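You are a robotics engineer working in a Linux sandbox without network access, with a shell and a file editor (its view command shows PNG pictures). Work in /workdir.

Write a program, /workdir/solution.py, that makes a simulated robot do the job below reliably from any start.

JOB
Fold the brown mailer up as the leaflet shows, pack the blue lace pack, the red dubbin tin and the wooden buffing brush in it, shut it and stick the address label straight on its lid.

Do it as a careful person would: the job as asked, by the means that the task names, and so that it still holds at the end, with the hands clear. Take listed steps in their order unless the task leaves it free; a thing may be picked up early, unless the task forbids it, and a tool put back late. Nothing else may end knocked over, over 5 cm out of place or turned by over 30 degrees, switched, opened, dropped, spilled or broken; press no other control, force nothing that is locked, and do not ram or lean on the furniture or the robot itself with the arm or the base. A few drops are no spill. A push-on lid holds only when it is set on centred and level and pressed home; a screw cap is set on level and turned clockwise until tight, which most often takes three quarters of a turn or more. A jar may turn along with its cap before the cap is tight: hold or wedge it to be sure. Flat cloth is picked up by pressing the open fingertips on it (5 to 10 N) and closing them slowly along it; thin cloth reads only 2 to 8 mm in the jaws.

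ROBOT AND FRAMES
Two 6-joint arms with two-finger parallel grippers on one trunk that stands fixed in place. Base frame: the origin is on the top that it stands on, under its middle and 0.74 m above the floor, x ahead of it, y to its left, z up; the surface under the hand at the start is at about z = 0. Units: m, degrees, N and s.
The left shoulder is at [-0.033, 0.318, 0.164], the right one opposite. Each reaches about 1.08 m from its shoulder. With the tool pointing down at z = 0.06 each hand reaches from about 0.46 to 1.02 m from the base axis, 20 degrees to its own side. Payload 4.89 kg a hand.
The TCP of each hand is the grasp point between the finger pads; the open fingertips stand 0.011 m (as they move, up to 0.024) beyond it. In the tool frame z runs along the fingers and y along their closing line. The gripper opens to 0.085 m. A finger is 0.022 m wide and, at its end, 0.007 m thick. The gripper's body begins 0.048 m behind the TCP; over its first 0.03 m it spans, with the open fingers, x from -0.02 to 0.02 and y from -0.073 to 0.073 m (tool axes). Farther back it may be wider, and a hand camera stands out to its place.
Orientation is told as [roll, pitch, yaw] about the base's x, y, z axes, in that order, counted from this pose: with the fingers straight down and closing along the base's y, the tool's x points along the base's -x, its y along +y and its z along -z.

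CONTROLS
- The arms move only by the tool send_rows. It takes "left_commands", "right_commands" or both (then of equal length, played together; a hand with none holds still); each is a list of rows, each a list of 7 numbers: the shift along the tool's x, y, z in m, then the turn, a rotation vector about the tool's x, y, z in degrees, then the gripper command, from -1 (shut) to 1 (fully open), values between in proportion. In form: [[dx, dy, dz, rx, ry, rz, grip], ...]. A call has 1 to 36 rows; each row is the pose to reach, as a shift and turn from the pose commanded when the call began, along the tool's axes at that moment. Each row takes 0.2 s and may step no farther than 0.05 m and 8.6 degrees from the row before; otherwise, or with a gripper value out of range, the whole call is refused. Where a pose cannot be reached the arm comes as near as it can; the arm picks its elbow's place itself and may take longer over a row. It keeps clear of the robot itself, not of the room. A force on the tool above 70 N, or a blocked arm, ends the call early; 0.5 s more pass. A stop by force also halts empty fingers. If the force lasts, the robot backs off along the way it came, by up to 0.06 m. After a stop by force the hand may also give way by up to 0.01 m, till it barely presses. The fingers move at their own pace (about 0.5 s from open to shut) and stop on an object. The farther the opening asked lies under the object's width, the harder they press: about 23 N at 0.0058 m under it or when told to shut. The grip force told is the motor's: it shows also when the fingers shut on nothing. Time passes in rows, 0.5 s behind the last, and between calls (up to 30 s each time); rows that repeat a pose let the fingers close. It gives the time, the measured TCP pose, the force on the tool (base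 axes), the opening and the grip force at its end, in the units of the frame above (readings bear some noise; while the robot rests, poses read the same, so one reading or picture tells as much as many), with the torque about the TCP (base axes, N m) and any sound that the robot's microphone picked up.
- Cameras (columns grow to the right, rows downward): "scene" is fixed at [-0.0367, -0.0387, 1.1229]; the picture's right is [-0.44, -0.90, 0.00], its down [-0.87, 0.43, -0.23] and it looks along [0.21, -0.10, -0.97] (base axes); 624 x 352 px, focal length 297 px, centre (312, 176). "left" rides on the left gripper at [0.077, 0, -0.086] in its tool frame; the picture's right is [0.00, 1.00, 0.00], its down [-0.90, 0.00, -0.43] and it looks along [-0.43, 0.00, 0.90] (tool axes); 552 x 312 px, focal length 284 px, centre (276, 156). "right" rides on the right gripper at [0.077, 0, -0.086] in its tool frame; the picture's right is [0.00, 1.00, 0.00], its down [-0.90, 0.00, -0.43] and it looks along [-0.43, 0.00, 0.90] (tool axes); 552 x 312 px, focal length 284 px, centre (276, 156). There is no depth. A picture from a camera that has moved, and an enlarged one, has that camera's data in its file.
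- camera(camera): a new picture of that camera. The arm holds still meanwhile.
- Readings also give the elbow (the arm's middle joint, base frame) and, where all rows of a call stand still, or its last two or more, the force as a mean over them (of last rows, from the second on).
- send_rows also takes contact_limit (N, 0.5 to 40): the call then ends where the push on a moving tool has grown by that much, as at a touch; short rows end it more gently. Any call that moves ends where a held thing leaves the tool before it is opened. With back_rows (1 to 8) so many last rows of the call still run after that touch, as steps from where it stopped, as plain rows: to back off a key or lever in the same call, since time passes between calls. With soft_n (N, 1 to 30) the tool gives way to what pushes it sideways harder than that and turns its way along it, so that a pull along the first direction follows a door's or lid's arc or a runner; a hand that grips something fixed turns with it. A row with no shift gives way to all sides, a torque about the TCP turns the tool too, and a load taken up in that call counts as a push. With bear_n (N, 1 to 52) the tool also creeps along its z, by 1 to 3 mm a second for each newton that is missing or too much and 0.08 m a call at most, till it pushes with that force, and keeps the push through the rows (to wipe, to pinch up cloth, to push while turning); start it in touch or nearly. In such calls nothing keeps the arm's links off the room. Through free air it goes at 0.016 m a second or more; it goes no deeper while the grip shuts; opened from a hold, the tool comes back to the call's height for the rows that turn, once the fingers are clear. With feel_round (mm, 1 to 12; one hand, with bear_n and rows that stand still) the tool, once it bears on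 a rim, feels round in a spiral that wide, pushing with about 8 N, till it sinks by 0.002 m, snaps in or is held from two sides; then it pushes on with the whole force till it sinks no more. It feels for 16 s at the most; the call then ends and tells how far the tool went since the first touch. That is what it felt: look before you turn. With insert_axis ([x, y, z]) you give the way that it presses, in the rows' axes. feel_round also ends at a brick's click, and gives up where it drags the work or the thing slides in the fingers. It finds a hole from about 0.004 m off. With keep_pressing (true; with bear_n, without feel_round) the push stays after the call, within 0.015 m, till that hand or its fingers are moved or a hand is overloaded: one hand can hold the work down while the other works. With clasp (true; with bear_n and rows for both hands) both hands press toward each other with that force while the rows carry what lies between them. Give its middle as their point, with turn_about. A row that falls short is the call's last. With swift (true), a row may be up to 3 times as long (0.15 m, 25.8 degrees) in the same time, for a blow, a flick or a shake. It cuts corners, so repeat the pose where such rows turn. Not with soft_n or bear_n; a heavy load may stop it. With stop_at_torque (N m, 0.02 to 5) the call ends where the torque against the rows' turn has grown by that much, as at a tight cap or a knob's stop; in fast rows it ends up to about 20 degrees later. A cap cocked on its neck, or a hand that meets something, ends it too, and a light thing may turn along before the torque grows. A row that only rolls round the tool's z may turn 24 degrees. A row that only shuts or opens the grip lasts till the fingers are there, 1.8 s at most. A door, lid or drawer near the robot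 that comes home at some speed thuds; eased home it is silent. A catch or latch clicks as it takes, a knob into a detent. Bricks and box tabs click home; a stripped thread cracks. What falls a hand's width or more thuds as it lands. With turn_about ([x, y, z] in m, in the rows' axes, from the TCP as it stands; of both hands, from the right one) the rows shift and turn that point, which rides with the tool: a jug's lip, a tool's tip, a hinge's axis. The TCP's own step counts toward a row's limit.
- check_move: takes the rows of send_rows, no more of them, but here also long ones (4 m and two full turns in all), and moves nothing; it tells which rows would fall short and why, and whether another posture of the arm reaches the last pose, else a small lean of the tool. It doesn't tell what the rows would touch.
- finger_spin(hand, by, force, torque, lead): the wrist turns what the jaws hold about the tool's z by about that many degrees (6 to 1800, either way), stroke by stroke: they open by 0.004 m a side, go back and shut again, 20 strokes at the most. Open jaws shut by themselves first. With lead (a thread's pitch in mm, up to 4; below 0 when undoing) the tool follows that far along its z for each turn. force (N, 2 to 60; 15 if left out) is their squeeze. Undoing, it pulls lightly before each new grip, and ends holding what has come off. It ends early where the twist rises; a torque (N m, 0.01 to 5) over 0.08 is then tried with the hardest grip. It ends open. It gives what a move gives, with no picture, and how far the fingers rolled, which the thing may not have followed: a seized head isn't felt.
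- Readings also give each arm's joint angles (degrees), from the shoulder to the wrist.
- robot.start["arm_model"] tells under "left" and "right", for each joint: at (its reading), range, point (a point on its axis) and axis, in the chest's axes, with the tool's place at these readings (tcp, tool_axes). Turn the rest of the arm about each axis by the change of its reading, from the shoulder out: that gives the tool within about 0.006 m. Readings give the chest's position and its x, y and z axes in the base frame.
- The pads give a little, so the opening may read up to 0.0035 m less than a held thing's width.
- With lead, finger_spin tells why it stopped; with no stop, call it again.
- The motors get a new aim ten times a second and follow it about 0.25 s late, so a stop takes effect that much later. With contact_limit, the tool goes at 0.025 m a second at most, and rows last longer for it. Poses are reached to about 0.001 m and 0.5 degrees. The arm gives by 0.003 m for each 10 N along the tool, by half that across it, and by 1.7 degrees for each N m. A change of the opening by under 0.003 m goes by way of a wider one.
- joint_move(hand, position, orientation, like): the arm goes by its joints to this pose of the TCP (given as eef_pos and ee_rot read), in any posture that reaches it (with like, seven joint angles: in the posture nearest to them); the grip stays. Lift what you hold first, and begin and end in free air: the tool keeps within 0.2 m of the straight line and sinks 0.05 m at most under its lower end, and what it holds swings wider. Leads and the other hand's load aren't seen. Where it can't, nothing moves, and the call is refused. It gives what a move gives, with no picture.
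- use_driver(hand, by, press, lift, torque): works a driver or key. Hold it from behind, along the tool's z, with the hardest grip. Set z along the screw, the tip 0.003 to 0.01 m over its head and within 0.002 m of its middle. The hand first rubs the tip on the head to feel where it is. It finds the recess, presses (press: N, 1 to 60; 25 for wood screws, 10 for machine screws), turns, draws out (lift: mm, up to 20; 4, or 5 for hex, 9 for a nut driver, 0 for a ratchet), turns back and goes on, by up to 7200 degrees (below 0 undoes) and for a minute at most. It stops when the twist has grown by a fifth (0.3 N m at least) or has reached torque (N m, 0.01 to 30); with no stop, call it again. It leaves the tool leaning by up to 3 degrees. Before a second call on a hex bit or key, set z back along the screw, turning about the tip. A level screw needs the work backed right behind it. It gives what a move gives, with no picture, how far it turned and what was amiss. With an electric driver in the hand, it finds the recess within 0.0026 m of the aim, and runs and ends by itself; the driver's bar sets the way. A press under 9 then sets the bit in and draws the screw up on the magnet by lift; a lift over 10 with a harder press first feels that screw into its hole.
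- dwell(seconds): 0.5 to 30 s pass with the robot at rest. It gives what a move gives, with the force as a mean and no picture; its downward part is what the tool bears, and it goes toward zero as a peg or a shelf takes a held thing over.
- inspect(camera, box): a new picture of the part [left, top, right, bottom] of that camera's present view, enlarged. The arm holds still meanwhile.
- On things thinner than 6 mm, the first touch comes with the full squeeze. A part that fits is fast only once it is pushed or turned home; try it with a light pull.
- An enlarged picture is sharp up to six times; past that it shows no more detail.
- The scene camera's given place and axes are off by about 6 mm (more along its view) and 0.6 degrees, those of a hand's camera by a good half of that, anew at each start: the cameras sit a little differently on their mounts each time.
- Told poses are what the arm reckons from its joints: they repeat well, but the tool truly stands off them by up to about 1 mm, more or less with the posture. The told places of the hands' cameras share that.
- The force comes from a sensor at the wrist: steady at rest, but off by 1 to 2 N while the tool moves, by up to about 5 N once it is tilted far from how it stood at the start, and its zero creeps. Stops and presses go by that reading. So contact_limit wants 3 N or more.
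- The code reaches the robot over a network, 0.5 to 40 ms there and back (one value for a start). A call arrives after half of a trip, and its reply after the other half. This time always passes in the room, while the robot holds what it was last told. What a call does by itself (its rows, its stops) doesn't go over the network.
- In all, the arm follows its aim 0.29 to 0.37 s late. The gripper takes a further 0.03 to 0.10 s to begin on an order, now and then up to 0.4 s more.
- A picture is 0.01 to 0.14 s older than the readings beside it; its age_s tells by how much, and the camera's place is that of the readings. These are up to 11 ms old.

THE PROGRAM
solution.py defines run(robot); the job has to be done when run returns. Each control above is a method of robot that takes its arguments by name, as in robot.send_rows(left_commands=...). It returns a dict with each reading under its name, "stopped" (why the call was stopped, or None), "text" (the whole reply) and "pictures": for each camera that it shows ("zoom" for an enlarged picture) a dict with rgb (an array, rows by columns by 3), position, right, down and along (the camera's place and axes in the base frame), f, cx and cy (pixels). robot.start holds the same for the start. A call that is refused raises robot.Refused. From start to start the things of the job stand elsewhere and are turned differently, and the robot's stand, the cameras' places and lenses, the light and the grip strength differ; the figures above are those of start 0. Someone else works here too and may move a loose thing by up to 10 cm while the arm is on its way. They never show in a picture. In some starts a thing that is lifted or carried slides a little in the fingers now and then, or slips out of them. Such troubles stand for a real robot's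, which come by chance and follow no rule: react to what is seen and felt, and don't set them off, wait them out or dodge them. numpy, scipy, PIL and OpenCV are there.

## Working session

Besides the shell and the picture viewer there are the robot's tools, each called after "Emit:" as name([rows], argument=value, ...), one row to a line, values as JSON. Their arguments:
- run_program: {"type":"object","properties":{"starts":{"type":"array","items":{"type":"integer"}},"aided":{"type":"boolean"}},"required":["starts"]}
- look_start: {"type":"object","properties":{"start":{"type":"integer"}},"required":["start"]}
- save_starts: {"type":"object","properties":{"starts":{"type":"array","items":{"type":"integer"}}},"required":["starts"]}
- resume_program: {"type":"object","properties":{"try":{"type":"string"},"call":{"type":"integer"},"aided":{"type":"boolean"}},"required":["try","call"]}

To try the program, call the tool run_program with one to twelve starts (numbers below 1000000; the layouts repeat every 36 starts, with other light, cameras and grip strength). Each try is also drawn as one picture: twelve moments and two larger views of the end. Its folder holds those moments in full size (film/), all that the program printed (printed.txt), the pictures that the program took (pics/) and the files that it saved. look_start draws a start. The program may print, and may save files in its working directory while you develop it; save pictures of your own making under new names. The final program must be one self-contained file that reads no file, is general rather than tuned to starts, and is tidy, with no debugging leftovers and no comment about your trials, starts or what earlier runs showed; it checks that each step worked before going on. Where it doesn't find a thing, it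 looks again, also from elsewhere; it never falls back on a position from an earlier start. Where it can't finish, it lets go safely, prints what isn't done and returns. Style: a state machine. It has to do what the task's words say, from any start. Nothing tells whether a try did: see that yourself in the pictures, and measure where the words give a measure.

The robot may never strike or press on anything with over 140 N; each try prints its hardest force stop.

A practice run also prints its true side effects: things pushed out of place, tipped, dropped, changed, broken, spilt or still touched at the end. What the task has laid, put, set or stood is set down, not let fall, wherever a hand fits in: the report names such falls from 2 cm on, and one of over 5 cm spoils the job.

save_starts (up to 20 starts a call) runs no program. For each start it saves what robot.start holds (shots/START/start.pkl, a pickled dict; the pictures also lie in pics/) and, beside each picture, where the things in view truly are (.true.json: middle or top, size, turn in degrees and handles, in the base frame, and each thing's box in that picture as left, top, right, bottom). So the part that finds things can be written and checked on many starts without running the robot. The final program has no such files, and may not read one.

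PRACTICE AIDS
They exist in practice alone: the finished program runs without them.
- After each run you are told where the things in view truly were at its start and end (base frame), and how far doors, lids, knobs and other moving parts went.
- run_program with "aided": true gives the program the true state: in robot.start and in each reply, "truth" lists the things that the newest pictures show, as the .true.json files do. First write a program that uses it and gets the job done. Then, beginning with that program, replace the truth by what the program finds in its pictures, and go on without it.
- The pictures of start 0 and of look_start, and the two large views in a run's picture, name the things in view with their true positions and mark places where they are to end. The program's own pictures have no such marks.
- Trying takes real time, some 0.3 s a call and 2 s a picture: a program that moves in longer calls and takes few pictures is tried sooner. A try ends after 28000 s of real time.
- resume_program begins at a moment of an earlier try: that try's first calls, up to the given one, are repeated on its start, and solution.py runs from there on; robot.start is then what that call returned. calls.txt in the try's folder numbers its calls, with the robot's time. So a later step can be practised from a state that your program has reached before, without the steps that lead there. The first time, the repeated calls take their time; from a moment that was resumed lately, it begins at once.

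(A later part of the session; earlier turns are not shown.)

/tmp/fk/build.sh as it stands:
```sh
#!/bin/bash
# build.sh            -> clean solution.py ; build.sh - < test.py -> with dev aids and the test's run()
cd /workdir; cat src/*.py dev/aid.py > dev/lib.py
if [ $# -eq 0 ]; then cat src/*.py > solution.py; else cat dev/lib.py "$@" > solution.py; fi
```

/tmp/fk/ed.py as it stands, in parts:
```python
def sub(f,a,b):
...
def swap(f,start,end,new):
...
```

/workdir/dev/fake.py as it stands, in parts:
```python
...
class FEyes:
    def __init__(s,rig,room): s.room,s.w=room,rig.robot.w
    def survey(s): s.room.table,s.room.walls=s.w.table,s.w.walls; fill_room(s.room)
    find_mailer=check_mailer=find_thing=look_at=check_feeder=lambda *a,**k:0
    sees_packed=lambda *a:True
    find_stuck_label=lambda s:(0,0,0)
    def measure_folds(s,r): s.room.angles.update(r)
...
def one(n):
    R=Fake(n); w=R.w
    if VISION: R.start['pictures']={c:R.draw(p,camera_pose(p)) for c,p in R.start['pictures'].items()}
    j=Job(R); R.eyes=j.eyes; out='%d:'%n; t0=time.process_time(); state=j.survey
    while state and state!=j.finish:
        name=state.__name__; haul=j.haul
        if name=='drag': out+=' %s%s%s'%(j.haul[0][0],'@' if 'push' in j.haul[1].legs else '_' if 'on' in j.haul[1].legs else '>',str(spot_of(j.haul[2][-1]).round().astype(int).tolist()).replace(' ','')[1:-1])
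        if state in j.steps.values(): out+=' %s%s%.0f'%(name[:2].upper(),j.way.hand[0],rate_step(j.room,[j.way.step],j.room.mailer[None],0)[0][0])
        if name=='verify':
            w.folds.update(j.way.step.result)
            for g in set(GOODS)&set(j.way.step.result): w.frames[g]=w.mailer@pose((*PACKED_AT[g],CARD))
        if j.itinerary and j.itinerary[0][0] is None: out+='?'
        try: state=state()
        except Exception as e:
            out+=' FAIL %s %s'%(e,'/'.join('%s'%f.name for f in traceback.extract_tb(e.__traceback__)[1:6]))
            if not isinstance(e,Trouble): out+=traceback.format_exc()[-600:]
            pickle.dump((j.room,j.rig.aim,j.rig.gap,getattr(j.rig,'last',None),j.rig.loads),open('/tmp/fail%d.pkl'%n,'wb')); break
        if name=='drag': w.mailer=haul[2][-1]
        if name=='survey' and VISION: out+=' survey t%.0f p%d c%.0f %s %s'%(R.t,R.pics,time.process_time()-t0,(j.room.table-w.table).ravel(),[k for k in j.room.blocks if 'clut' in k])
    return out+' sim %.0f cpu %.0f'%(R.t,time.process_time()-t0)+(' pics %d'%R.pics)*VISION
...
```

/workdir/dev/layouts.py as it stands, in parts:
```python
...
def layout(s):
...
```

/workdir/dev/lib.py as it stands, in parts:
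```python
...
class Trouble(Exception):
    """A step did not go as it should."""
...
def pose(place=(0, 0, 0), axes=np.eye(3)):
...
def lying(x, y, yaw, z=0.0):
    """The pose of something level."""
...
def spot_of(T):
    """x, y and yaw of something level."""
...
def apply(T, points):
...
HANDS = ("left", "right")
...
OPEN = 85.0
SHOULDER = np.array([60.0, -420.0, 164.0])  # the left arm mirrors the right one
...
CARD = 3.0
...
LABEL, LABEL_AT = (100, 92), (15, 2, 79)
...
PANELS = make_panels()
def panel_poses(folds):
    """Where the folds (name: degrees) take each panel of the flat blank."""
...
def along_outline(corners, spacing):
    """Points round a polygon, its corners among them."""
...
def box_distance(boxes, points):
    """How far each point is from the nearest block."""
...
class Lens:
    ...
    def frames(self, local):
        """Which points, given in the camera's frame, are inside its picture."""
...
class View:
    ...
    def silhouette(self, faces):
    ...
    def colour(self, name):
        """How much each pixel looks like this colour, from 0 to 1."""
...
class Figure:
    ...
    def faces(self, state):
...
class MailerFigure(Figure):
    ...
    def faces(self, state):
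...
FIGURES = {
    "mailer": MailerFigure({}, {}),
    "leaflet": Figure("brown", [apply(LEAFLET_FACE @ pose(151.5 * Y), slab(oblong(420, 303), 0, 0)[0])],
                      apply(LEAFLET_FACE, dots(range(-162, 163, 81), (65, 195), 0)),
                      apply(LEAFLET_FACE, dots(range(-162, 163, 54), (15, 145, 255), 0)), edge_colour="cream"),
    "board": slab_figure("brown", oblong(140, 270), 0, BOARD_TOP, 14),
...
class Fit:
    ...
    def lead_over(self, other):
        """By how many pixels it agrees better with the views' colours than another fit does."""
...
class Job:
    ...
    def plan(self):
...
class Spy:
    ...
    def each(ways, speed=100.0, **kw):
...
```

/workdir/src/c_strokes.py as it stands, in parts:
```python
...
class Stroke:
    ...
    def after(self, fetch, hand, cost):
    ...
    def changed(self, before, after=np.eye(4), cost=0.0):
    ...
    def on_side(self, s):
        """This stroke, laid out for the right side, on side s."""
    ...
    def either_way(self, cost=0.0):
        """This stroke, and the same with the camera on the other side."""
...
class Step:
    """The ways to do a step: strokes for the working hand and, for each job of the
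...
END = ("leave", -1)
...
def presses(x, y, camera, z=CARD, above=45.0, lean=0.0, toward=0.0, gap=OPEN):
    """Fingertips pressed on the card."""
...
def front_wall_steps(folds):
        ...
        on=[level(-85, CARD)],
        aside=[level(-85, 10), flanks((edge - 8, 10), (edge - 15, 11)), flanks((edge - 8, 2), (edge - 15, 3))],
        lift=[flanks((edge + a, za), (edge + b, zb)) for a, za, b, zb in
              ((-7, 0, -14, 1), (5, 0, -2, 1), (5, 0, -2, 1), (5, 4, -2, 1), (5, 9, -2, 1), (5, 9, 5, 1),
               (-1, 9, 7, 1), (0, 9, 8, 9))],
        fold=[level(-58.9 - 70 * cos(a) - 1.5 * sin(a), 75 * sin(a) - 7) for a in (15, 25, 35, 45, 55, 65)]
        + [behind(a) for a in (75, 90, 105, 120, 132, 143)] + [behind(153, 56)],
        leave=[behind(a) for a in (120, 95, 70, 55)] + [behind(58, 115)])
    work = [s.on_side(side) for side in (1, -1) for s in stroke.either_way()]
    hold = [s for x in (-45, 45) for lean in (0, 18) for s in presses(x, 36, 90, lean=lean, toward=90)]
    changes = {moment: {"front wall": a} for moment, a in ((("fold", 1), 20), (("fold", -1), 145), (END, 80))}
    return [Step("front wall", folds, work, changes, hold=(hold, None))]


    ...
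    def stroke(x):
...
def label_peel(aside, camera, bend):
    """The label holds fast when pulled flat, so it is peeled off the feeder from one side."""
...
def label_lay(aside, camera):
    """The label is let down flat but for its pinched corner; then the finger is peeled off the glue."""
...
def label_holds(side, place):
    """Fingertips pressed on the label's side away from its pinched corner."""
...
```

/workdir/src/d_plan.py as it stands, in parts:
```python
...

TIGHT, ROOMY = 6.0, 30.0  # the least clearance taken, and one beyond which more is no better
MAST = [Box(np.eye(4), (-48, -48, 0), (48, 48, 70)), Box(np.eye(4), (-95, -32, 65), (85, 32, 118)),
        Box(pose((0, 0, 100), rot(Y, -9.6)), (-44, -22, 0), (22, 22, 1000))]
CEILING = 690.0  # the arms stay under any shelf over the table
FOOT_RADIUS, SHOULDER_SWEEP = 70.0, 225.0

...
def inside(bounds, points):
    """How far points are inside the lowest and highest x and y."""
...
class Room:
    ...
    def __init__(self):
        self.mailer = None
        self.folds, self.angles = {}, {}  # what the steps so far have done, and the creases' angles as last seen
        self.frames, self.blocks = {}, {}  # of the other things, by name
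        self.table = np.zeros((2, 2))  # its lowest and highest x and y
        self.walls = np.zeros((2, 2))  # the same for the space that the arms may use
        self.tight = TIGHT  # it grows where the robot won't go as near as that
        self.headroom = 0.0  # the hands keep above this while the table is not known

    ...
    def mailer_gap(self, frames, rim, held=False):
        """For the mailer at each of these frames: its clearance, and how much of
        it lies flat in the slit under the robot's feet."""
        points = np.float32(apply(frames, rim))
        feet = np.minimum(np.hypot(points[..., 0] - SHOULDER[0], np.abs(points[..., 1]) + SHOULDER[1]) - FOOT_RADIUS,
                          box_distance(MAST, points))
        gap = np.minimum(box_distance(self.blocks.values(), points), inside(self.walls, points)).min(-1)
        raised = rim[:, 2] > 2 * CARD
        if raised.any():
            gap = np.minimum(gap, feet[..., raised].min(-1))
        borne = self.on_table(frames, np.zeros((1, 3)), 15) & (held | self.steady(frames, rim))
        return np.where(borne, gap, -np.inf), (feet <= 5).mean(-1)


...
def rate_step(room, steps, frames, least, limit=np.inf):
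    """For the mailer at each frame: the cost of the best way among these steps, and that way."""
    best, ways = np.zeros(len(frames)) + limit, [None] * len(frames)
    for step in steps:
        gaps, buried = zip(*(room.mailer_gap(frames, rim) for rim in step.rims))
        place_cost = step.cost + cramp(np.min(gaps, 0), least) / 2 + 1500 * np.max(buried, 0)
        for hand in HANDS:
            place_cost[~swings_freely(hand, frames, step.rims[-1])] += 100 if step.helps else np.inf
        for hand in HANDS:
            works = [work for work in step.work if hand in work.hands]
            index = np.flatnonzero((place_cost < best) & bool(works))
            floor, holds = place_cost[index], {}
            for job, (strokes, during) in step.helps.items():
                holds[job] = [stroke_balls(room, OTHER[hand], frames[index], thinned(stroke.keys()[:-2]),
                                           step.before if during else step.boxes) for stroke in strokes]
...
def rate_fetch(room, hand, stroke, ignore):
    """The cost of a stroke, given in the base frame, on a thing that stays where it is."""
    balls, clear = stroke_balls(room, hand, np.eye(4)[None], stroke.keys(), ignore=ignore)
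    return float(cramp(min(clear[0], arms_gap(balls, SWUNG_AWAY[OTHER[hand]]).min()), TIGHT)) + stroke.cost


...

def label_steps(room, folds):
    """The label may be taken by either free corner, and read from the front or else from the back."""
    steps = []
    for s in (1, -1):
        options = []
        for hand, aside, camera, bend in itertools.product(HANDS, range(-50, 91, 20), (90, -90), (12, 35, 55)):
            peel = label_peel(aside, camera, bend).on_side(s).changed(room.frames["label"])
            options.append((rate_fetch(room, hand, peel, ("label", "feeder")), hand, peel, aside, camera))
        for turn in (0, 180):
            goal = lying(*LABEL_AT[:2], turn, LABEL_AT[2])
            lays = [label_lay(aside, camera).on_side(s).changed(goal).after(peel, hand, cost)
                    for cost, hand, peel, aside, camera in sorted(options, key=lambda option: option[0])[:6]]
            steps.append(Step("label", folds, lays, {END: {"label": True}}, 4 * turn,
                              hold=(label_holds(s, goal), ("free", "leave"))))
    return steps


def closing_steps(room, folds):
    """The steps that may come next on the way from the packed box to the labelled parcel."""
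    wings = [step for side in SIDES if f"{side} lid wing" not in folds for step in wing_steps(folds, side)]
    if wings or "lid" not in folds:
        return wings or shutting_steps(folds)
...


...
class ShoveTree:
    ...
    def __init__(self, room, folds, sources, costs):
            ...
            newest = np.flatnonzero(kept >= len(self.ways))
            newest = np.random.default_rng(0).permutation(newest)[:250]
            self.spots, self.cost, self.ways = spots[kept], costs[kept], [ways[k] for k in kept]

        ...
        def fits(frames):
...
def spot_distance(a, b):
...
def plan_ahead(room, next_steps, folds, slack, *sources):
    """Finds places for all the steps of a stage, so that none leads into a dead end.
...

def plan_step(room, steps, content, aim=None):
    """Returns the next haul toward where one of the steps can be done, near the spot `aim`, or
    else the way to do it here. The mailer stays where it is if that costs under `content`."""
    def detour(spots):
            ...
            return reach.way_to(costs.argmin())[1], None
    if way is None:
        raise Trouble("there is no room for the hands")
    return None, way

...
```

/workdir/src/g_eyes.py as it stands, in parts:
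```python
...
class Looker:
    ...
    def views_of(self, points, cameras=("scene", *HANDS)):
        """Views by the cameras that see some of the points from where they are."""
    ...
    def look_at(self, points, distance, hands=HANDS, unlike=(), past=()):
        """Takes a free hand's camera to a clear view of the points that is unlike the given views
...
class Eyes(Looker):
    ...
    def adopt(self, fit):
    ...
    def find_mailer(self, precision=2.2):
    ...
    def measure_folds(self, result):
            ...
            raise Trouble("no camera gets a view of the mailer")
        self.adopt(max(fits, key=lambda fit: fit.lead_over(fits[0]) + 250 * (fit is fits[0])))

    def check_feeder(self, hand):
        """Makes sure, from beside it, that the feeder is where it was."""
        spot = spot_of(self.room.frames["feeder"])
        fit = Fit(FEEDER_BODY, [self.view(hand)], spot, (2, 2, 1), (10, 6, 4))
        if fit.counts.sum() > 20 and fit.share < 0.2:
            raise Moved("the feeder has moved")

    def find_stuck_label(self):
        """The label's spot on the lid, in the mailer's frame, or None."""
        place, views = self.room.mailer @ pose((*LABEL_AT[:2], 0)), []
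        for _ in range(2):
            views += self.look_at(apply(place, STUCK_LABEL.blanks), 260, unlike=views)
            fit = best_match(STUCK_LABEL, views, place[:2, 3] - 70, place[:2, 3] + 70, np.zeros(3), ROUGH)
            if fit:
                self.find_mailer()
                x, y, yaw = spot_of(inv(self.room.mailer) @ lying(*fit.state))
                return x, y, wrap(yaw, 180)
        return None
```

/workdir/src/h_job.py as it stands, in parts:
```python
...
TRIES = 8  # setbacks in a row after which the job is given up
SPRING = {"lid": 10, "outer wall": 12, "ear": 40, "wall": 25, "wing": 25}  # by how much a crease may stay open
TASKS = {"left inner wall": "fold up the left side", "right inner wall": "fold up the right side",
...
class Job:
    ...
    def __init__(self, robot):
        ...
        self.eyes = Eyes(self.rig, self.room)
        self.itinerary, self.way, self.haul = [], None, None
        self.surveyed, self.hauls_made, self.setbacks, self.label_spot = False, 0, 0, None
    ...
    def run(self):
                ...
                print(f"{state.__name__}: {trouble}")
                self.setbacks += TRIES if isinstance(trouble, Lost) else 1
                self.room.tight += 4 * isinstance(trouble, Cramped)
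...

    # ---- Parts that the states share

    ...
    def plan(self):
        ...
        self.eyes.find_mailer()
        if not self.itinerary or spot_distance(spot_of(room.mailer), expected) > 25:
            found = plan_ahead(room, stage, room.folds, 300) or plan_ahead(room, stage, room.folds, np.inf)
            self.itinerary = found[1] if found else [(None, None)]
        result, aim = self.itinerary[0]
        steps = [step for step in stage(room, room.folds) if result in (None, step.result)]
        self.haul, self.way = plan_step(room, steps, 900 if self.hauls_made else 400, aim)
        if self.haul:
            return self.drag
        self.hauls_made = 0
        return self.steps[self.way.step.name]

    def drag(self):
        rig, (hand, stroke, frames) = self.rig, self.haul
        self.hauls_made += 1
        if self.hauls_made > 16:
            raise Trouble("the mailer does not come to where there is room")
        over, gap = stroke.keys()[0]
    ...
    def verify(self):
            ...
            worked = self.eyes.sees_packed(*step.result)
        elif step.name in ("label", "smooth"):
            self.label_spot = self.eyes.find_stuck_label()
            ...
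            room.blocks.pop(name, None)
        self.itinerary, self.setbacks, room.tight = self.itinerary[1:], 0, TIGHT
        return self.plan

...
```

```bash
cd /workdir/dev; PYTHONPATH=. python - <<'E'
from ed import *
sub('src/d_plan.py','''        feet = np.minimum(np.hypot(points[..., 0] - SHOULDER[0], np.abs(points[..., 1]) + SHOULDER[1]) - FOOT_RADIUS,
                          box_distance(MAST, points))
        gap = np.minimum(box_distance(self.blocks.values(), points), inside(self.walls, points)).min(-1)
        raised = rim[:, 2] > 2 * CARD
        if raised.any():
            gap = np.minimum(gap, feet[..., raised].min(-1))
''','''        x, y, raised = points[..., 0], points[..., 1], rim[:, 2] > 2 * CARD
        feet = np.minimum(np.hypot(x - SHOULDER[0], np.abs(y) + SHOULDER[1]) - ARM_FOOT, np.hypot(x, y) - MAST_FOOT)
        gap = box_distance(self.blocks.values(), points).min(-1)
        gap = np.minimum(np.where(gap > 0, gap + 5, -10), inside(self.walls, points).min(-1))
        if raised.any():
            gap = np.minimum(gap, np.minimum(feet[..., raised], box_distance(MAST[1:], points[..., raised, :]) - 1).min(-1))
''')
sub('src/d_plan.py','FOOT_RADIUS, SHOULDER_SWEEP = 70.0, 225.0','ARM_FOOT, MAST_FOOT, SHOULDER_SWEEP = 70.0, 50.0, 225.0  # radii')
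sub('src/d_plan.py','''TIGHT, ROOMY = 6.0, 30.0  # the least clearance taken, and one beyond which more is no better''',
'''SNUG, TIGHT, ROOMY = -2.0, 6.0, 30.0  # clearances: the least at need, the least as a rule, and one that is ample''')
sub('src/d_plan.py','''        self.tight = TIGHT  # it grows where the robot won't go as near as that
''','''        self.tight = TIGHT  # it grows where the robot won't go as near as that, and shrinks where nothing else fits
        self.shunned = []  # (a step's name, a spot where it has failed, the cost of trying there again)
''')
sub('src/d_plan.py','''        for hand in HANDS:
            place_cost[~swings''','''        for name, spot, cost in room.shunned:
            place_cost += cost * (name == step.name) * (spot_distance(spot_of(frames), spot) < 20)
        for hand in HANDS:
            place_cost[~swings''')
sub('src/d_plan.py','permutation(newest)[:250]','permutation(newest)[:300 if room.tight >= TIGHT else 700]')
sub('src/d_plan.py','''    if way is None:
        raise Trouble("there is no room for the hands")
    return None, way''','''    return None, way''')
sub('src/d_plan.py','''    else the way to do it here. The mailer''','''    else the way to do it here, if any. The mailer''')
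sub('src/c_strokes.py','''    work = [s.on_side(side) for side in (1, -1) for s in stroke.either_way()]
    hold = [s for x in (-45, 45) for lean in (0, 18) for s in presses(x, 36, 90, lean=lean, toward=90)]
''','''    work = [way for each in (stroke, stroke.on_side(-1), stroke.changed(pose(-55 * X), cost=20)) for way in each.either_way()]
    hold = [way.on_side(s) for s in (1, -1) for x, lean, toward, gap in
            ((45, 0, 0, OPEN), (45, 18, 90, OPEN), (72, 25, 0, 0), (72, 30, 45, 0), (72, 35, 90, 0), (10, 32, 60, 0))
            for way in presses(x, 36 - lean / 8, 90, lean=lean, toward=toward, gap=gap)]
''')
swap('src/h_job.py','''        if not self.itinerary or spot_distance(spot_of(room.mailer), expected) > 25:''','''    def drag(self):''','''        if not self.itinerary or spot_distance(spot_of(room.mailer), expected) > 25:
            self.itinerary = plan_stage(room, stage)
        result, aim = self.itinerary[0]
        steps = [step for step in stage(room, room.folds) if result in (None, step.result)]
        self.haul, self.way = plan_step(room, steps, 900 if self.hauls_made else 400, aim)
        if self.haul:
            return self.drag
        if self.way:
            self.hauls_made = 0
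            return self.steps[self.way.step.name]
        if room.tight <= SNUG:
            raise Trouble("there is no room for the hands")
        self.itinerary, room.tight = [], room.tight - 4
        return self.plan

''')
sub('src/d_plan.py','''def plan_step(''','''def plan_stage(room, next_steps):
    """An itinerary for a stage, with less clearance where it takes that, or else a free choice of its next step."""
    while True:
        found = plan_ahead(room, next_steps, room.folds, 300) or plan_ahead(room, next_steps, room.folds, np.inf)
        if found or room.tight <= SNUG:
            return found[1] if found else [(None, None)]
        room.tight -= 4


def plan_step(''')
sub('src/h_job.py','''        self.itinerary, self.setbacks, room.tight = self.itinerary[1:], 0, TIGHT
''','''        self.itinerary, self.setbacks = self.itinerary[1:], 0
        room.tight = min(room.tight, TIGHT) if self.itinerary else TIGHT
''')
swap('src/h_job.py','''                self.setbacks += TRIES if''','''    # ---- Parts''','''                self.note(trouble)
                state = self.recover if self.setbacks < 3 * TRIES else self.finish

    def note(self, trouble):
        room = self.room
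        self.setbacks += TRIES if isinstance(trouble, Lost) else 1
        room.tight += 4 * isinstance(trouble, Cramped)
        if self.tried and self.tried.helps and not isinstance(trouble, Moved):
            room.shunned.append((self.tried.name, spot_of(room.mailer), 1000 if isinstance(trouble, Cramped) else 200))
        self.tried = None

''')
sub('src/h_job.py','''            self.hauls_made = 0
            return self.steps''','''            self.hauls_made, self.tried = 0, self.way.step
            return self.steps''')
sub('src/h_job.py','''self.itinerary, self.setbacks = self.itinerary[1:], 0''','''self.itinerary, self.setbacks, self.tried = self.itinerary[1:], 0, None''')
sub('src/h_job.py','''self.itinerary, self.way, self.haul = [], None, None''','''self.itinerary, self.way, self.haul, self.tried = [], None, None, None''')
swap('src/d_plan.py','def label_steps','def closing_steps','''def label_steps(room, folds):
    """The label may be taken by either free corner, and read from the front or else from the back."""
    steps = []
    for s in (1, -1):
        options = []
        for aside, camera in itertools.product((-50, -25, 0, 30, 60, 75, 90), (90, -90)):
            peels = [label_peel(aside, camera, bend).on_side(s).changed(room.frames["label"]) for bend in (12, 35, 55)]
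            for hand in HANDS:
                costs = [rate_fetch(room, hand, peel, ("label", "feeder")) for peel in peels]
                options.append((min(costs), hand, peels[np.argmin(costs)], aside, camera))
        options = [option for option in sorted(options, key=lambda option: option[0])[:6] if np.isfinite(option[0])]
        for turn in (0, 180):
            goal = lying(*LABEL_AT[:2], turn, LABEL_AT[2])
            lays = [label_lay(aside, camera).on_side(s).changed(goal).after(peel, hand, cost)
                    for cost, hand, peel, aside, camera in options]
            steps.append(Step("label", folds, lays, {END: {"label": True}}, 4 * turn,
                              hold=(label_holds(s, goal), ("free", "leave"))))
    return steps


''')
sub('src/d_plan.py','.min()), TIGHT)) + stroke.cost','.min()), room.tight)) + stroke.cost')
# ears by silhouette
sub('src/g_eyes.py','''        self.adopt(max(fits, key=lambda fit: fit.lead_over(fits[0]) + 250 * (fit is fits[0])))
''','''        self.adopt(max(fits, key=lambda fit: fit.lead_over(fits[0]) + 250 * (fit is fits[0])))

    def sees_ears_in(self, ears):
        """Whether bare table shows wherever these ears would stand if they were still out."""
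        room, looked = self.room, []
        before, room.angles = room.angles, {**room.angles, **ears}
        self.find_mailer(4)
        angles = {**room.angles, **ears}
        places = [[apply(room.mailer @ panel_poses({**angles, ear: angle})[ear], PANELS[ear][2])
                   for angle in range(-75, 31, 15)] for ear in ears]
        outlines, (x0, y0), (x1, y1) = np.reshape(places, (-1, 3)), *room.table
        table = along_outline(np.array([(x0, y0, 0), (x1, y0, 0), (x1, y1, 0), (x0, y1, 0)]), 20)
        things = [apply(room.mailer @ T, along_outline(PANELS[name][2], 10)) for name, T in panel_poses(angles).items()]
        things += [face for name in ("leaflet", "board") for face in FIGURES[name].faces(spot_of(room.frames[name]))]
        counts, views = np.zeros((*np.shape(places)[:2], 2)), self.views_of(outlines, HANDS)
        for attempt in range(3):
            if attempt:
                views = self.look_at(outlines, 260, unlike=looked)
                looked += views
            for view in views:
                bare = view.open * view.silhouette([table]) * (1 - cv2.dilate(view.silhouette(things), np.ones((15, 15))))
                votes = np.dstack([bare * (view.colour("brown") > 0.7), bare])
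                counts += [[votes[view.silhouette([face]) > 0].sum(0) for face in faces] for faces in places]
            if (np.median(counts[..., 1], 1) > 250).all():
                break
        out = (counts[..., 0] > 0.8 * counts[..., 1] + 40).any(1)
        room.angles.update({ear: before.get(ear, 0) if is_out else 85 for ear, is_out in zip(ears, out)})
        return not out.any()
''')
sub('src/h_job.py','''        elif step.name in ("label", "smooth"):''','''        elif step.name == "ears":
            worked = self.eyes.sees_ears_in(step.result)
        elif step.name in ("label", "smooth"):''')
sub('src/h_job.py','"ear": 40, ','')
sub('dev/fake.py','sees_packed=lambda','sees_ears_in=sees_packed=lambda')
sub('dev/fake.py',"if j.itinerary and j.itinerary[0][0] is None: out+='?'","if name not in ('plan','verify'): out+='?'*bool(j.itinerary and j.itinerary[0][0] is None)+'*'*int((6-j.room.tight)/4)")
E
./build.sh; time OMP_NUM_THREADS=1 timeout 570 python fake.py -v 2 10
```

```text
2: survey t66 p22 c10 [ 10.   5.  -5. -15.] [] FRl208 r>262,63,-45 LIl24 BAl90 r>282,84,-45 EAr245 SIr245 r>299,80,-129 EAl285 SIl280 PIl219 PIl0 PIl0 WIl40 r>321,99,3 WIl0 SHr32 PEr64 SMl0 sim 568 cpu 83 pics 165
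10: survey t68 p22 c13 [  5.   5. -10. -10.] [] l_96,-200,-123 r@79,-219,-143 l_161,-147,-145 l@147,-210,-175 FRl357 r>327,-170,89 LIr135 r_346,-90,89 BAr50 r>365,130,65 EAl290 r>325,109,101 l>423,329,-92 EAl291 SIl261 SIr245 r>421,329,-68 PIr234 PIr0 PIr96 WIl0 l>581,229,-176 WIr71 SHl40 PEl134 SMl0 sim 697 cpu 168 pics 183
real	2m49.245s
user	4m11.375s
sys	0m0.634s
```

```bash
cd /workdir
mkdir -p /tmp/sv && cp dev/{lib,fake,layouts}.py /tmp/sv/ && cd /tmp/sv && (OMP_NUM_THREADS=1 nohup nice -n 19 python fake.py 13 24 25 27 28 34 4 22 1 3 8 9 12 14 15 16 17 20 29 31 32 33 > /tmp/survey2.txt 2>&1 &) ; cd /workdir; dev/build.sh dev/t_rec.py
```

```text
(no output)
```

Emit:
run_program(starts=[108,126,129,131,114,127,110,115,113,143,119,138], aided=true)

```text
start 108: the program ran to its end; ended at 980 s after 550 calls; force stops 1, the hardest at 70 N; side effects: none; picture: runs/083_start108/film.png
truly, at the start (base frame, m): brown mailer middle [0.133, -0.193, 0.002], turned -74.0 degrees; blue lace pack middle [0.301, -0.579, 0.018], turned -65.0 degrees; brown mailer inside top [0.137, -0.192, 0.003], turned -74.0 degrees; red dubbin tin middle [0.382, -0.539, 0.018], turned -69.0 degrees; wooden buffing brush middle [0.458, -0.491, 0.019], turned -58.0 degrees; address label middle [0.124, 0.176, 0.075], turned -111.0 degrees; goods board middle [0.379, -0.535, 0.005], turned -61.0 degrees; brown mailer tuck flap middle [0.407, -0.115, 0.002], turned to -0.0 degrees (shut 90.0, open 0.0); mailer leaflet middle [0.588, -0.175, 0.133], turned -88.0 degrees; brown mailer lid middle [0.319, -0.14, 0.002], turned to -0.0 degrees (shut 90.0, open 0.0); brown mailer left lid wing middle [0.285, -0.024, 0.002], turned to 0.0 degrees (shut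 90.0, open 0.0); brown mailer right inner wall middle [0.195, -0.41, 0.002], turned to 0.0 degrees (shut 90.0, open 0.0); brown mailer right lid wing middle [0.352, -0.256, 0.002], turned to 0.0 degrees (shut 90.0, open 0.0); brown mailer right back ear middle [0.26, -0.289, 0.002], turned to 0.0 degrees (shut 90.0, open 0.0); brown mailer back wall middle [0.227, -0.167, 0.002], turned to -0.0 degrees (shut 90.0, open 0.0); brown mailer left back ear middle [0.19, -0.045, 0.002], turned to 0.0 degrees (shut 90.0, open 0.0)
truly, at the end (base frame, m): address label middle [0.363, 0.162, 0.078], turned 47.0 degrees; brown mailer lid middle [0.362, 0.145, 0.076], turned to 91.3 degrees (shut 90.0, open 0.0); brown mailer right wall top middle [0.427, 0.22, 0.079], turned to 90.1 degrees (shut 90.0, open 0.0); brown mailer left wall top middle [0.296, 0.069, 0.079], turned to 88.4 degrees (shut 90.0, open 0.0); brown mailer right lid wing middle [0.42, 0.215, 0.047], turned to 90.1 degrees (shut 90.0, open 0.0); brown mailer back wall middle [0.318, 0.183, 0.04], turned to 91.0 degrees (shut 90.0, open 0.0); brown mailer tuck flap middle [0.404, 0.108, 0.039], turned to 88.4 degrees (shut 90.0, open 0.0); brown mailer front wall middle [0.407, 0.106, 0.04], turned to 89.3 degrees (shut 90.0, open 0.0); brown mailer right inner wall middle [0.425, 0.217, 0.041], turned to 89.3 degrees (shut 90.0, open 0.0); brown mailer right outer wall middle [0.43, 0.223, 0.04], turned to 89.7 degrees (shut 90.0, open 0.0); brown mailer left lid wing middle [0.3, 0.076, 0.047], turned to 89.9 degrees (shut 90.0, open 0.0); brown mailer left inner wall middle [0.299, 0.072, 0.041], turned to 91.1 degrees (shut 90.0, open 0.0); brown mailer left outer wall middle [0.294, 0.066, 0.04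], turned to 89.7 degrees (shut 90.0, open 0.0); label feeder middle [0.16, 0.162, 0.038], turned -111.0 degrees; mailer leaflet middle [0.588, -0.175, 0.133], turned -88.0 degrees
truly, parts that move: brown mailer tuck flap turns from 90 (shut) to 0 (open) degrees: -0 at the start, -0 to 112.2 on the way, 88.4 at the end; brown mailer lid turns from 90 (shut) to 0 (open) degrees: -0 at the start, -4.2 to 91.6 on the way, 91.3 at the end; brown mailer left lid wing turns from 90 (shut) to 0 (open) degrees: 0 at the start, 0 to 156.1 on the way, 89.9 at the end; brown mailer right inner wall turns from 90 (shut) to 0 (open) degrees: 0 at the start, 0 to 109.3 on the way, 89.3 at the end; brown mailer right lid wing turns from 90 (shut) to 0 (open) degrees: 0 at the start, 0 to 156.2 on the way, 90.1 at the end; brown mailer right back ear turns from 90 (shut) to 0 (open) degrees: 0 at the start, -34 to 89.6 on the way, 89.5 at the end; brown mailer back wall turns from 90 (shut) to 0 (open) degrees: -0 at the start, -0 to 149.6 on the way, 91 at the end; brown mailer left back ear turns from 90 (shut) to 0 (open) degrees: 0 at the start, -34 to 90 on the way, 89.5 at the end
stow: what the hand held has slipped out
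verify: the step 'pack' did not work
pick: the arm stopped: stopped in row 1 (right hand): the force on the tool passed its limit at 70 N (the readings are from after the stop); the commanded pose is now the measured one
verify: the step 'pack' did not work
The parcel is packed, shut and labelled.
t980 calls 550 pics 202 cpu 219

start 126: the program crashed; ended at 216 s after 179 calls; force stops 0; side effects: none; picture: runs/083_start126/film.png
truly, at the start (base frame, m): brown mailer middle [0.11, -0.203, 0.002], turned -119.0 degrees; blue lace pack middle [0.047, -0.714, 0.018], turned -58.0 degrees; brown mailer inside top [0.114, -0.205, 0.003], turned -119.0 degrees; red dubbin tin middle [0.123, -0.666, 0.018], turned -62.0 degrees; wooden buffing brush middle [0.193, -0.609, 0.019], turned -51.0 degrees; address label middle [0.035, 0.141, 0.075], turned -74.0 degrees; mailer leaflet middle [0.532, -0.223, 0.133], turned -91.0 degrees; goods board middle [0.12, -0.662, 0.005], turned -54.0 degrees; brown mailer left lid wing middle [0.338, -0.19, 0.002], turned to 0.0 degrees (shut 90.0, open 0.0); brown mailer left back ear middle [0.256, -0.138, 0.002], turned to 0.0 degrees (shut 90.0, open 0.0); brown mailer left inner wall middle [0.219, -0.005, 0.002], turned to 0.0 degrees (shut 90.0, open 0.0); brown mailer left wall top middle [0.199, -0.042, 0.002], turned to 0.0 degrees (shut 90.0, open 0.0); brown mailer left outer wall middle [0.179, -0.078, 0.002], turned to -0.0 degrees (shut 90.0, open 0.0); brown mailer lid middle [0.28, -0.296, 0.002], turned to -0.0 degrees (shut 90.0, open 0.0); brown mailer tuck flap middle [0.361, -0.34, 0.002], turned to -0.0 degrees (shut 90.0, open 0.0); brown mailer back wall middle [0.196, -0.25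, 0.002], turned to -0.0 degrees (shut 90.0, open 0.0)
truly, at the end (base frame, m): brown mailer middle [0.11, -0.203, 0.002], turned -119.0 degrees; blue lace pack middle [0.047, -0.714, 0.018], turned -58.0 degrees; brown mailer inside top [0.114, -0.205, 0.003], turned -119.0 degrees; red dubbin tin middle [0.123, -0.666, 0.018], turned -62.0 degrees; wooden buffing brush middle [0.193, -0.609, 0.019], turned -51.0 degrees; address label middle [0.035, 0.141, 0.075], turned -74.0 degrees
truly, parts that move: brown mailer left lid wing turns from 90 (shut) to 0 (open) degrees: 0 at the start, 0 to 0 on the way, 0 at the end; brown mailer left back ear turns from 90 (shut) to 0 (open) degrees: 0 at the start, 0 to 0 on the way, 0 at the end; brown mailer left inner wall turns from 90 (shut) to 0 (open) degrees: 0 at the start, 0 to 0 on the way, 0 at the end; brown mailer left wall top turns from 90 (shut) to 0 (open) degrees: 0 at the start, 0 to 0 on the way, 0 at the end; brown mailer left outer wall turns from 90 (shut) to 0 (open) degrees: -0 at the start, -0 to -0 on the way, -0 at the end; brown mailer lid turns from 90 (shut) to 0 (open) degrees: -0 at the start, -0 to -0 on the way, -0 at the end; brown mailer tuck flap turns from 90 (shut) to 0 (open) degrees: -0 at the start, -0 to -0 on the way, -0 at the end; brown mailer back wall turns from 90 (shut) to 0 (open) degrees: -0 at the start, -0 to -0 on the way, -0 at the end
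survey: the arm stopped: row 35 (row 35: the arm can't take that pose from this posture; short by 0.038 m and 7.0 degrees)
survey: the arm stopped: row 1 (row 1: the arm can't take that pose from this posture; short by 0.021 m and 6.0 degrees)
Traceback (most recent call last):
  File "solution.py", line 2732, in run
    j.run()
    ~~~~~^^
  File "solution.py", line 2225, in run
    state = state()
  File "solution.py", line 2687, in wrapper
    return state()
  File "solution.py", line 2295, in survey
    self.eyes.survey()
    ~~~~~~~~~~~~~~~~^^
  File "solution.py", line 1983, in survey
    for view in self.look_at(patch(*look[1:], 150), 520, look[:1]):
                ~~~~~~~~~~~~^^^^^^^^^^^^^^^^^^^^^^^^^^^^^^^^^^^^^^
  File "solution.py", line 1956, in look_at
    if any(rig.try_travel({hand: [(T, OPEN)]}, alone) for alone in (True, False)):
       ~~~^^^^^^^^^^^^^^^^^^^^^^^^^^^^^^^^^^^^^^^^^^^^^^^^^^^^^^^^^^^^^^^^^^^^^^^
  File "solution.py", line 1956, in <genexpr>
    if any(rig.try_travel({hand: [(T, OPEN)]}, alone) for alone in (True, False)):
           ~~~~~~~~~~~~~~^^^^^^^^^^^^^^^^^^^^^^^^^^^^
  File "solution.py", line 1470, in try_travel
    routes = self.routes(moves, berth)
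  File "solution.py", line 1427, in routes
    routes.append(find_route(lambda q: self.room.travel_gap(hand, q, gap, other, boxes, load), start, end, berth))
                  ~~~~~~~~~~^^^^^^^^^^^^^^^^^^^^^^^^^^^^^^^^^^^^^^^^^^^^^^^^^^^^^^^^^^^^^^^^^^^^^^^^^^^^^^^^^^^^^
  File "solution.py", line 1282, in find_route
    if joined(trees[0][-1][-1], trees[1][-1][-1]):
       ~~~~~~^^^^^^^^^^^^^^^^^^^^^^^^^^^^^^^^^^^^
  File "solution.py", line 1270, in joined
    return len(clear_part(a, b)) == len(joint_line(a, b))
               ~~~~~~~~~~^^^^^^
  File "solution.py", line 1265, in clear_part
    line = joint_line(a, b)
  File "solution.py", line 1255, in joint_line
    return np.linspace(a, b, int((np.abs(b - a) / (2, 2, 2, 4, 4, 7)).max()) + 2)
                             ~~~^^^^^^^^^^^^^^^^^^^^^^^^^^^^^^^^^^^^^^^^^^^^
ValueError: cannot convert float NaN to integer

start 129: the program ran to its end; ended at 873 s after 488 calls; force stops 0; side effects: none; picture: runs/083_start129/film.png
truly, at the start (base frame, m): brown mailer middle [0.076, -0.171, 0.002], turned -90.0 degrees; blue lace pack middle [0.335, -0.612, 0.018], turned 10.0 degrees; brown mailer inside top [0.08, -0.171, 0.003], turned -90.0 degrees; red dubbin tin middle [0.318, -0.524, 0.018], turned 6.0 degrees; wooden buffing brush middle [0.29, -0.438, 0.019], turned 17.0 degrees; address label middle [0.102, 0.181, 0.075], turned -90.0 degrees; mailer leaflet middle [0.585, -0.158, 0.133], turned -93.0 degrees; brown mailer left lid wing middle [0.269, -0.05, 0.002], turned to 0.0 degrees (shut 90.0, open 0.0); brown mailer tuck flap middle [0.362, -0.17, 0.002], turned to -0.0 degrees (shut 90.0, open 0.0); brown mailer lid middle [0.269, -0.17, 0.002], turned to -0.0 degrees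 (shut 90.0, open 0.0); goods board middle [0.313, -0.525, 0.005], turned 14.0 degrees; brown mailer left back ear middle [0.172, -0.044, 0.002], turned to 0.0 degrees (shut 90.0, open 0.0); brown mailer back wall middle [0.174, -0.171, 0.002], turned to -0.0 degrees (shut 90.0, open 0.0); brown mailer right lid wing middle [0.269, -0.291, 0.002], turned to 0.0 degrees (shut 90.0, open 0.0)
truly, at the end (base frame, m): address label middle [0.403, 0.268, 0.078], turned 68.0 degrees; brown mailer lid middle [0.397, 0.254, 0.076], turned to 91.3 degrees (shut 90.0, open 0.0); brown mailer right wall top middle [0.435, 0.347, 0.079], turned to 86.2 degrees (shut 90.0, open 0.0); brown mailer left wall top middle [0.36, 0.161, 0.079], turned to 88.4 degrees (shut 90.0, open 0.0); brown mailer back wall middle [0.343, 0.276, 0.04], turned to 91.0 degrees (shut 90.0, open 0.0); brown mailer right lid wing middle [0.43, 0.34, 0.047], turned to 90.0 degrees (shut 90.0, open 0.0); brown mailer tuck flap middle [0.45, 0.233, 0.039], turned to 88.3 degrees (shut 90.0, open 0.0); brown mailer front wall middle [0.453, 0.232, 0.04], turned to 88.6 degrees (shut 90.0, open 0.0); brown mailer right inner wall middle [0.434, 0.344, 0.041], turned to 93.3 degrees (shut 90.0, open 0.0); brown mailer right outer wall middle [0.436, 0.35, 0.04], turned to 89.7 degrees (shut 90.0, open 0.0); brown mailer left lid wing middle [0.361, 0.169, 0.047], turned to 89.3 degrees (shut 90.0, open 0.0); brown mailer left inner wall middle [0.361, 0.165, 0.041], turned to 91.1 degrees (shut 90.0, open 0.0); brown mailer left outer wall middle [0.359, 0.158, 0.04], turned to 89.7 degrees (shut 90.0, open 0.0); label feeder middle [0.139, 0.182, 0.038], turned -90.0 degrees; mailer leaflet middle [0.585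, -0.158, 0.133], turned -93.0 degrees
truly, parts that move: brown mailer left lid wing turns from 90 (shut) to 0 (open) degrees: 0 at the start, 0 to 158.5 on the way, 89.3 at the end; brown mailer tuck flap turns from 90 (shut) to 0 (open) degrees: -0 at the start, -0.1 to 112.5 on the way, 88.3 at the end; brown mailer lid turns from 90 (shut) to 0 (open) degrees: -0 at the start, -4.1 to 91.3 on the way, 91.3 at the end; brown mailer left back ear turns from 90 (shut) to 0 (open) degrees: 0 at the start, -31.9 to 90 on the way, 89.5 at the end; brown mailer back wall turns from 90 (shut) to 0 (open) degrees: -0 at the start, -0 to 149.1 on the way, 91 at the end; brown mailer right lid wing turns from 90 (shut) to 0 (open) degrees: 0 at the start, 0 to 155.9 on the way, 90 at the end; brown mailer left inner wall turns from 90 (shut) to 0 (open) degrees: 0 at the start, 0 to 109.3 on the way, 91.1 at the end; brown mailer left front ear turns from 90 (shut) to 0 (open) degrees: -0 at the start, -27.9 to 90 on the way, 89.5 at the end
smooth: the arm stopped: row 1 (row 1: the arm would meet the other arm; short by 0.045 m and 4.0 degrees)
The parcel is packed, shut and labelled.
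t873 calls 488 pics 176 cpu 162

start 131: the simulator could not run this start; take another

start 114: the program ran to its end; ended at 539 s after 194 calls; force stops 0; side effects: kit box front is still touched; picture: runs/083_start114/film.png
truly, at the start (base frame, m): brown mailer middle [0.169, -0.24, 0.002], turned 131.0 degrees; blue lace pack middle [0.146, -0.641, 0.018], turned 149.0 degrees; brown mailer inside top [0.166, -0.243, 0.003], turned 131.0 degrees; red dubbin tin middle [0.101, -0.719, 0.018], turned 145.0 degrees; wooden buffing brush middle [0.064, -0.801, 0.019], turned 156.0 degrees; address label middle [0.116, 0.056, 0.075], turned -78.0 degrees; mailer leaflet middle [0.58, -0.274, 0.133], turned -94.0 degrees; goods board middle [0.105, -0.721, 0.005], turned 153.0 degrees; brown mailer left front ear middle [0.324, -0.274, 0.002], turned to -0.0 degrees (shut 90.0, open 0.0)
truly, at the end (base frame, m): brown mailer middle [0.305, -0.239, 0.027], turned 55.0 degrees; brown mailer inside top [0.302, -0.237, 0.027], turned 55.0 degrees; wooden buffing brush middle [0.064, -0.801, 0.019], turned 156.0 degrees; address label middle [0.103, 0.077, 0.075], turned -84.0 degrees; brown mailer right front ear middle [0.418, -0.164, 0.09], turned to -12.0 degrees (shut 90.0, open 0.0); brown mailer front wall middle [0.341, -0.264, 0.09], turned to 78.7 degrees (shut 90.0, open 0.0); brown mailer right outer wall middle [0.387, -0.123, 0.028], turned to 0.4 degrees (shut 90.0, open 0.0); brown mailer right wall top middle [0.411, -0.088, 0.028], turned to -0.1 degrees (shut 90.0, open 0.0); mailer leaflet middle [0.58, -0.274, 0.133], turned -94.0 degrees; brown mailer right inner wall middle [0.434, -0.055, 0.028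], turned to 0.0 degrees (shut 90.0, open 0.0); brown mailer right back ear middle [0.304, -0.084, 0.004], turned to 0.4 degrees (shut 90.0, open 0.0); brown mailer left front ear middle [0.274, -0.371, 0.09], turned to -11.9 degrees (shut 90.0, open 0.0); brown mailer back wall middle [0.23, -0.186, 0.004], turned to 28.8 degrees (shut 90.0, open 0.0); brown mailer left outer wall middle [0.224, -0.355, 0.027], turned to 0.1 degrees (shut 90.0, open 0.0); brown mailer right lid wing middle [0.222, -0.033, 0.017], turned to 1.1 degrees (shut 90.0, open 0.0); brown mailer left back ear middle [0.159, -0.291, 0.004], turned to 0.1 degrees (shut 90.0, open 0.0)
truly, parts that move: brown mailer left front ear turns from 90 (shut) to 0 (open) degrees: -0 at the start, -26.8 to -0 on the way, -11.9 at the end; brown mailer right inner wall turns from 90 (shut) to 0 (open) degrees: 0 at the start, 0 to 0.8 on the way, 0 at the end; brown mailer right wall top turns from 90 (shut) to 0 (open) degrees: 0 at the start, -0.1 to 1.1 on the way, -0.1 at the end; brown mailer right front ear turns from 90 (shut) to 0 (open) degrees: -0 at the start, -26.8 to -0 on the way, -12 at the end; brown mailer right outer wall turns from 90 (shut) to 0 (open) degrees: -0 at the start, -0 to 1 on the way, 0.4 at the end; brown mailer right back ear turns from 90 (shut) to 0 (open) degrees: 0 at the start, 0 to 1.2 on the way, 0.4 at the end; brown mailer front wall turns from 90 (shut) to 0 (open) degrees: 0 at the start, 0 to 146.3 on the way, 78.7 at the end; brown mailer back wall turns from 90 (shut) to 0 (open) degrees: -0 at the start, -0 to 77 on the way, 28.8 at the end
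verify: the step 'lift lid' did not work
lift_lid: the mailer has moved
drag: the mailer has moved
lift_lid: the mailer has moved
drag: the mailer has moved
lift_lid: the mailer has moved
drag: the mailer has moved
drag: the mailer has moved
Not done: fold up the left side; fold up the right side; pack the lace pack; pack the dubbin tin; pack the buffing brush; shut the mailer; stick the label on; press the label down
t539 calls 194 pics 89 cpu 360

start 127: the program ran to its end; ended at 1215 s after 661 calls; force stops 1, the hardest at 70 N; side effects: none; picture: runs/083_start127/film.png
truly, at the start (base frame, m): brown mailer middle [-0.002, -0.199, 0.002], turned -108.0 degrees; blue lace pack middle [0.161, -0.599, 0.018], turned -95.0 degrees; brown mailer inside top [0.002, -0.2, 0.003], turned -108.0 degrees; red dubbin tin middle [0.251, -0.606, 0.018], turned -99.0 degrees; wooden buffing brush middle [0.341, -0.603, 0.019], turned -88.0 degrees; address label middle [0.066, 0.129, 0.075], turned -69.0 degrees; mailer leaflet middle [0.505, -0.259, 0.133], turned -86.0 degrees; brown mailer left lid wing middle [0.219, -0.144, 0.002], turned to 0.0 degrees (shut 90.0, open 0.0); brown mailer tuck flap middle [0.269, -0.288, 0.002], turned to -0.0 degrees (shut 90.0, open 0.0); goods board middle [0.251, -0.601, 0.005], turned -91.0 degrees; brown mailer lid middle [0.182, -0.259, 0.002], turned to -0.0 degrees (shut 90.0, open 0.0); brown mailer left back ear middle [0.129, -0.108, 0.002], turned to 0.0 degrees (shut 90.0, open 0.0)
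truly, at the end (base frame, m): address label middle [0.346, 0.092, 0.078], turned -150.0 degrees; brown mailer lid middle [0.356, 0.102, 0.076], turned to 91.8 degrees (shut 90.0, open 0.0); brown mailer right wall top middle [0.269, 0.054, 0.079], turned to 87.0 degrees (shut 90.0, open 0.0); brown mailer left wall top middle [0.443, 0.152, 0.078], turned to 91.8 degrees (shut 90.0, open 0.0); brown mailer back wall middle [0.385, 0.052, 0.04], turned to 90.6 degrees (shut 90.0, open 0.0); brown mailer right lid wing middle [0.277, 0.055, 0.047], turned to 90.3 degrees (shut 90.0, open 0.0); brown mailer tuck flap middle [0.328, 0.152, 0.039], turned to 87.9 degrees (shut 90.0, open 0.0); brown mailer front wall middle [0.327, 0.155, 0.04], turned to 89.2 degrees (shut 90.0, open 0.0); brown mailer right inner wall middle [0.272, 0.055, 0.041], turned to 92.4 degrees (shut 90.0, open 0.0); brown mailer right outer wall middle [0.266, 0.052, 0.04], turned to 89.7 degrees (shut 90.0, open 0.0); brown mailer left lid wing middle [0.437, 0.146, 0.047], turned to 89.3 degrees (shut 90.0, open 0.0); brown mailer left inner wall middle [0.44, 0.15, 0.04], turned to 87.6 degrees (shut 90.0, open 0.0); brown mailer left outer wall middle [0.446, 0.154, 0.04], turned to 89.7 degrees (shut 90.0, open 0.0); label feeder middle [0.118, 0.142, 0.038], turned -71.0 degrees; mailer leaflet middle [0.505, -0.259, 0.133], turned -86.0 degrees
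truly, parts that move: brown mailer left lid wing turns from 90 (shut) to 0 (open) degrees: 0 at the start, -1.6 to 154.9 on the way, 89.3 at the end; brown mailer tuck flap turns from 90 (shut) to 0 (open) degrees: -0 at the start, -8.6 to 115.5 on the way, 87.9 at the end; brown mailer lid turns from 90 (shut) to 0 (open) degrees: -0 at the start, -3.3 to 91.8 on the way, 91.8 at the end; brown mailer left back ear turns from 90 (shut) to 0 (open) degrees: 0 at the start, -15.6 to 90 on the way, 89.5 at the end; brown mailer left wall top turns from 90 (shut) to 0 (open) degrees: 0 at the start, 0 to 94.6 on the way, 91.8 at the end; brown mailer left outer wall turns from 90 (shut) to 0 (open) degrees: -0 at the start, -0 to 90.3 on the way, 89.7 at the end; brown mailer left inner wall turns from 90 (shut) to 0 (open) degrees: 0 at the start, 0 to 110 on the way, 87.6 at the end; brown mailer left front ear turns from 90 (shut) to 0 (open) degrees: -0 at the start, -27.9 to 90 on the way, 89.5 at the end
drag: the arm stopped: stopped in row 8 (right hand): the force on the tool passed its limit at 70 N (the readings are from after the stop); the commanded pose is now the measured one
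verify: the step 'label' did not work
verify: the step 'label' did not work
verify: the step 'label' did not work
peel: the feeder has moved
The parcel is packed, shut and labelled.
t1215 calls 661 pics 246 cpu 236

start 110: the program ran to its end; ended at 904 s after 518 calls; force stops 0; side effects: none; picture: runs/083_start110/film.png
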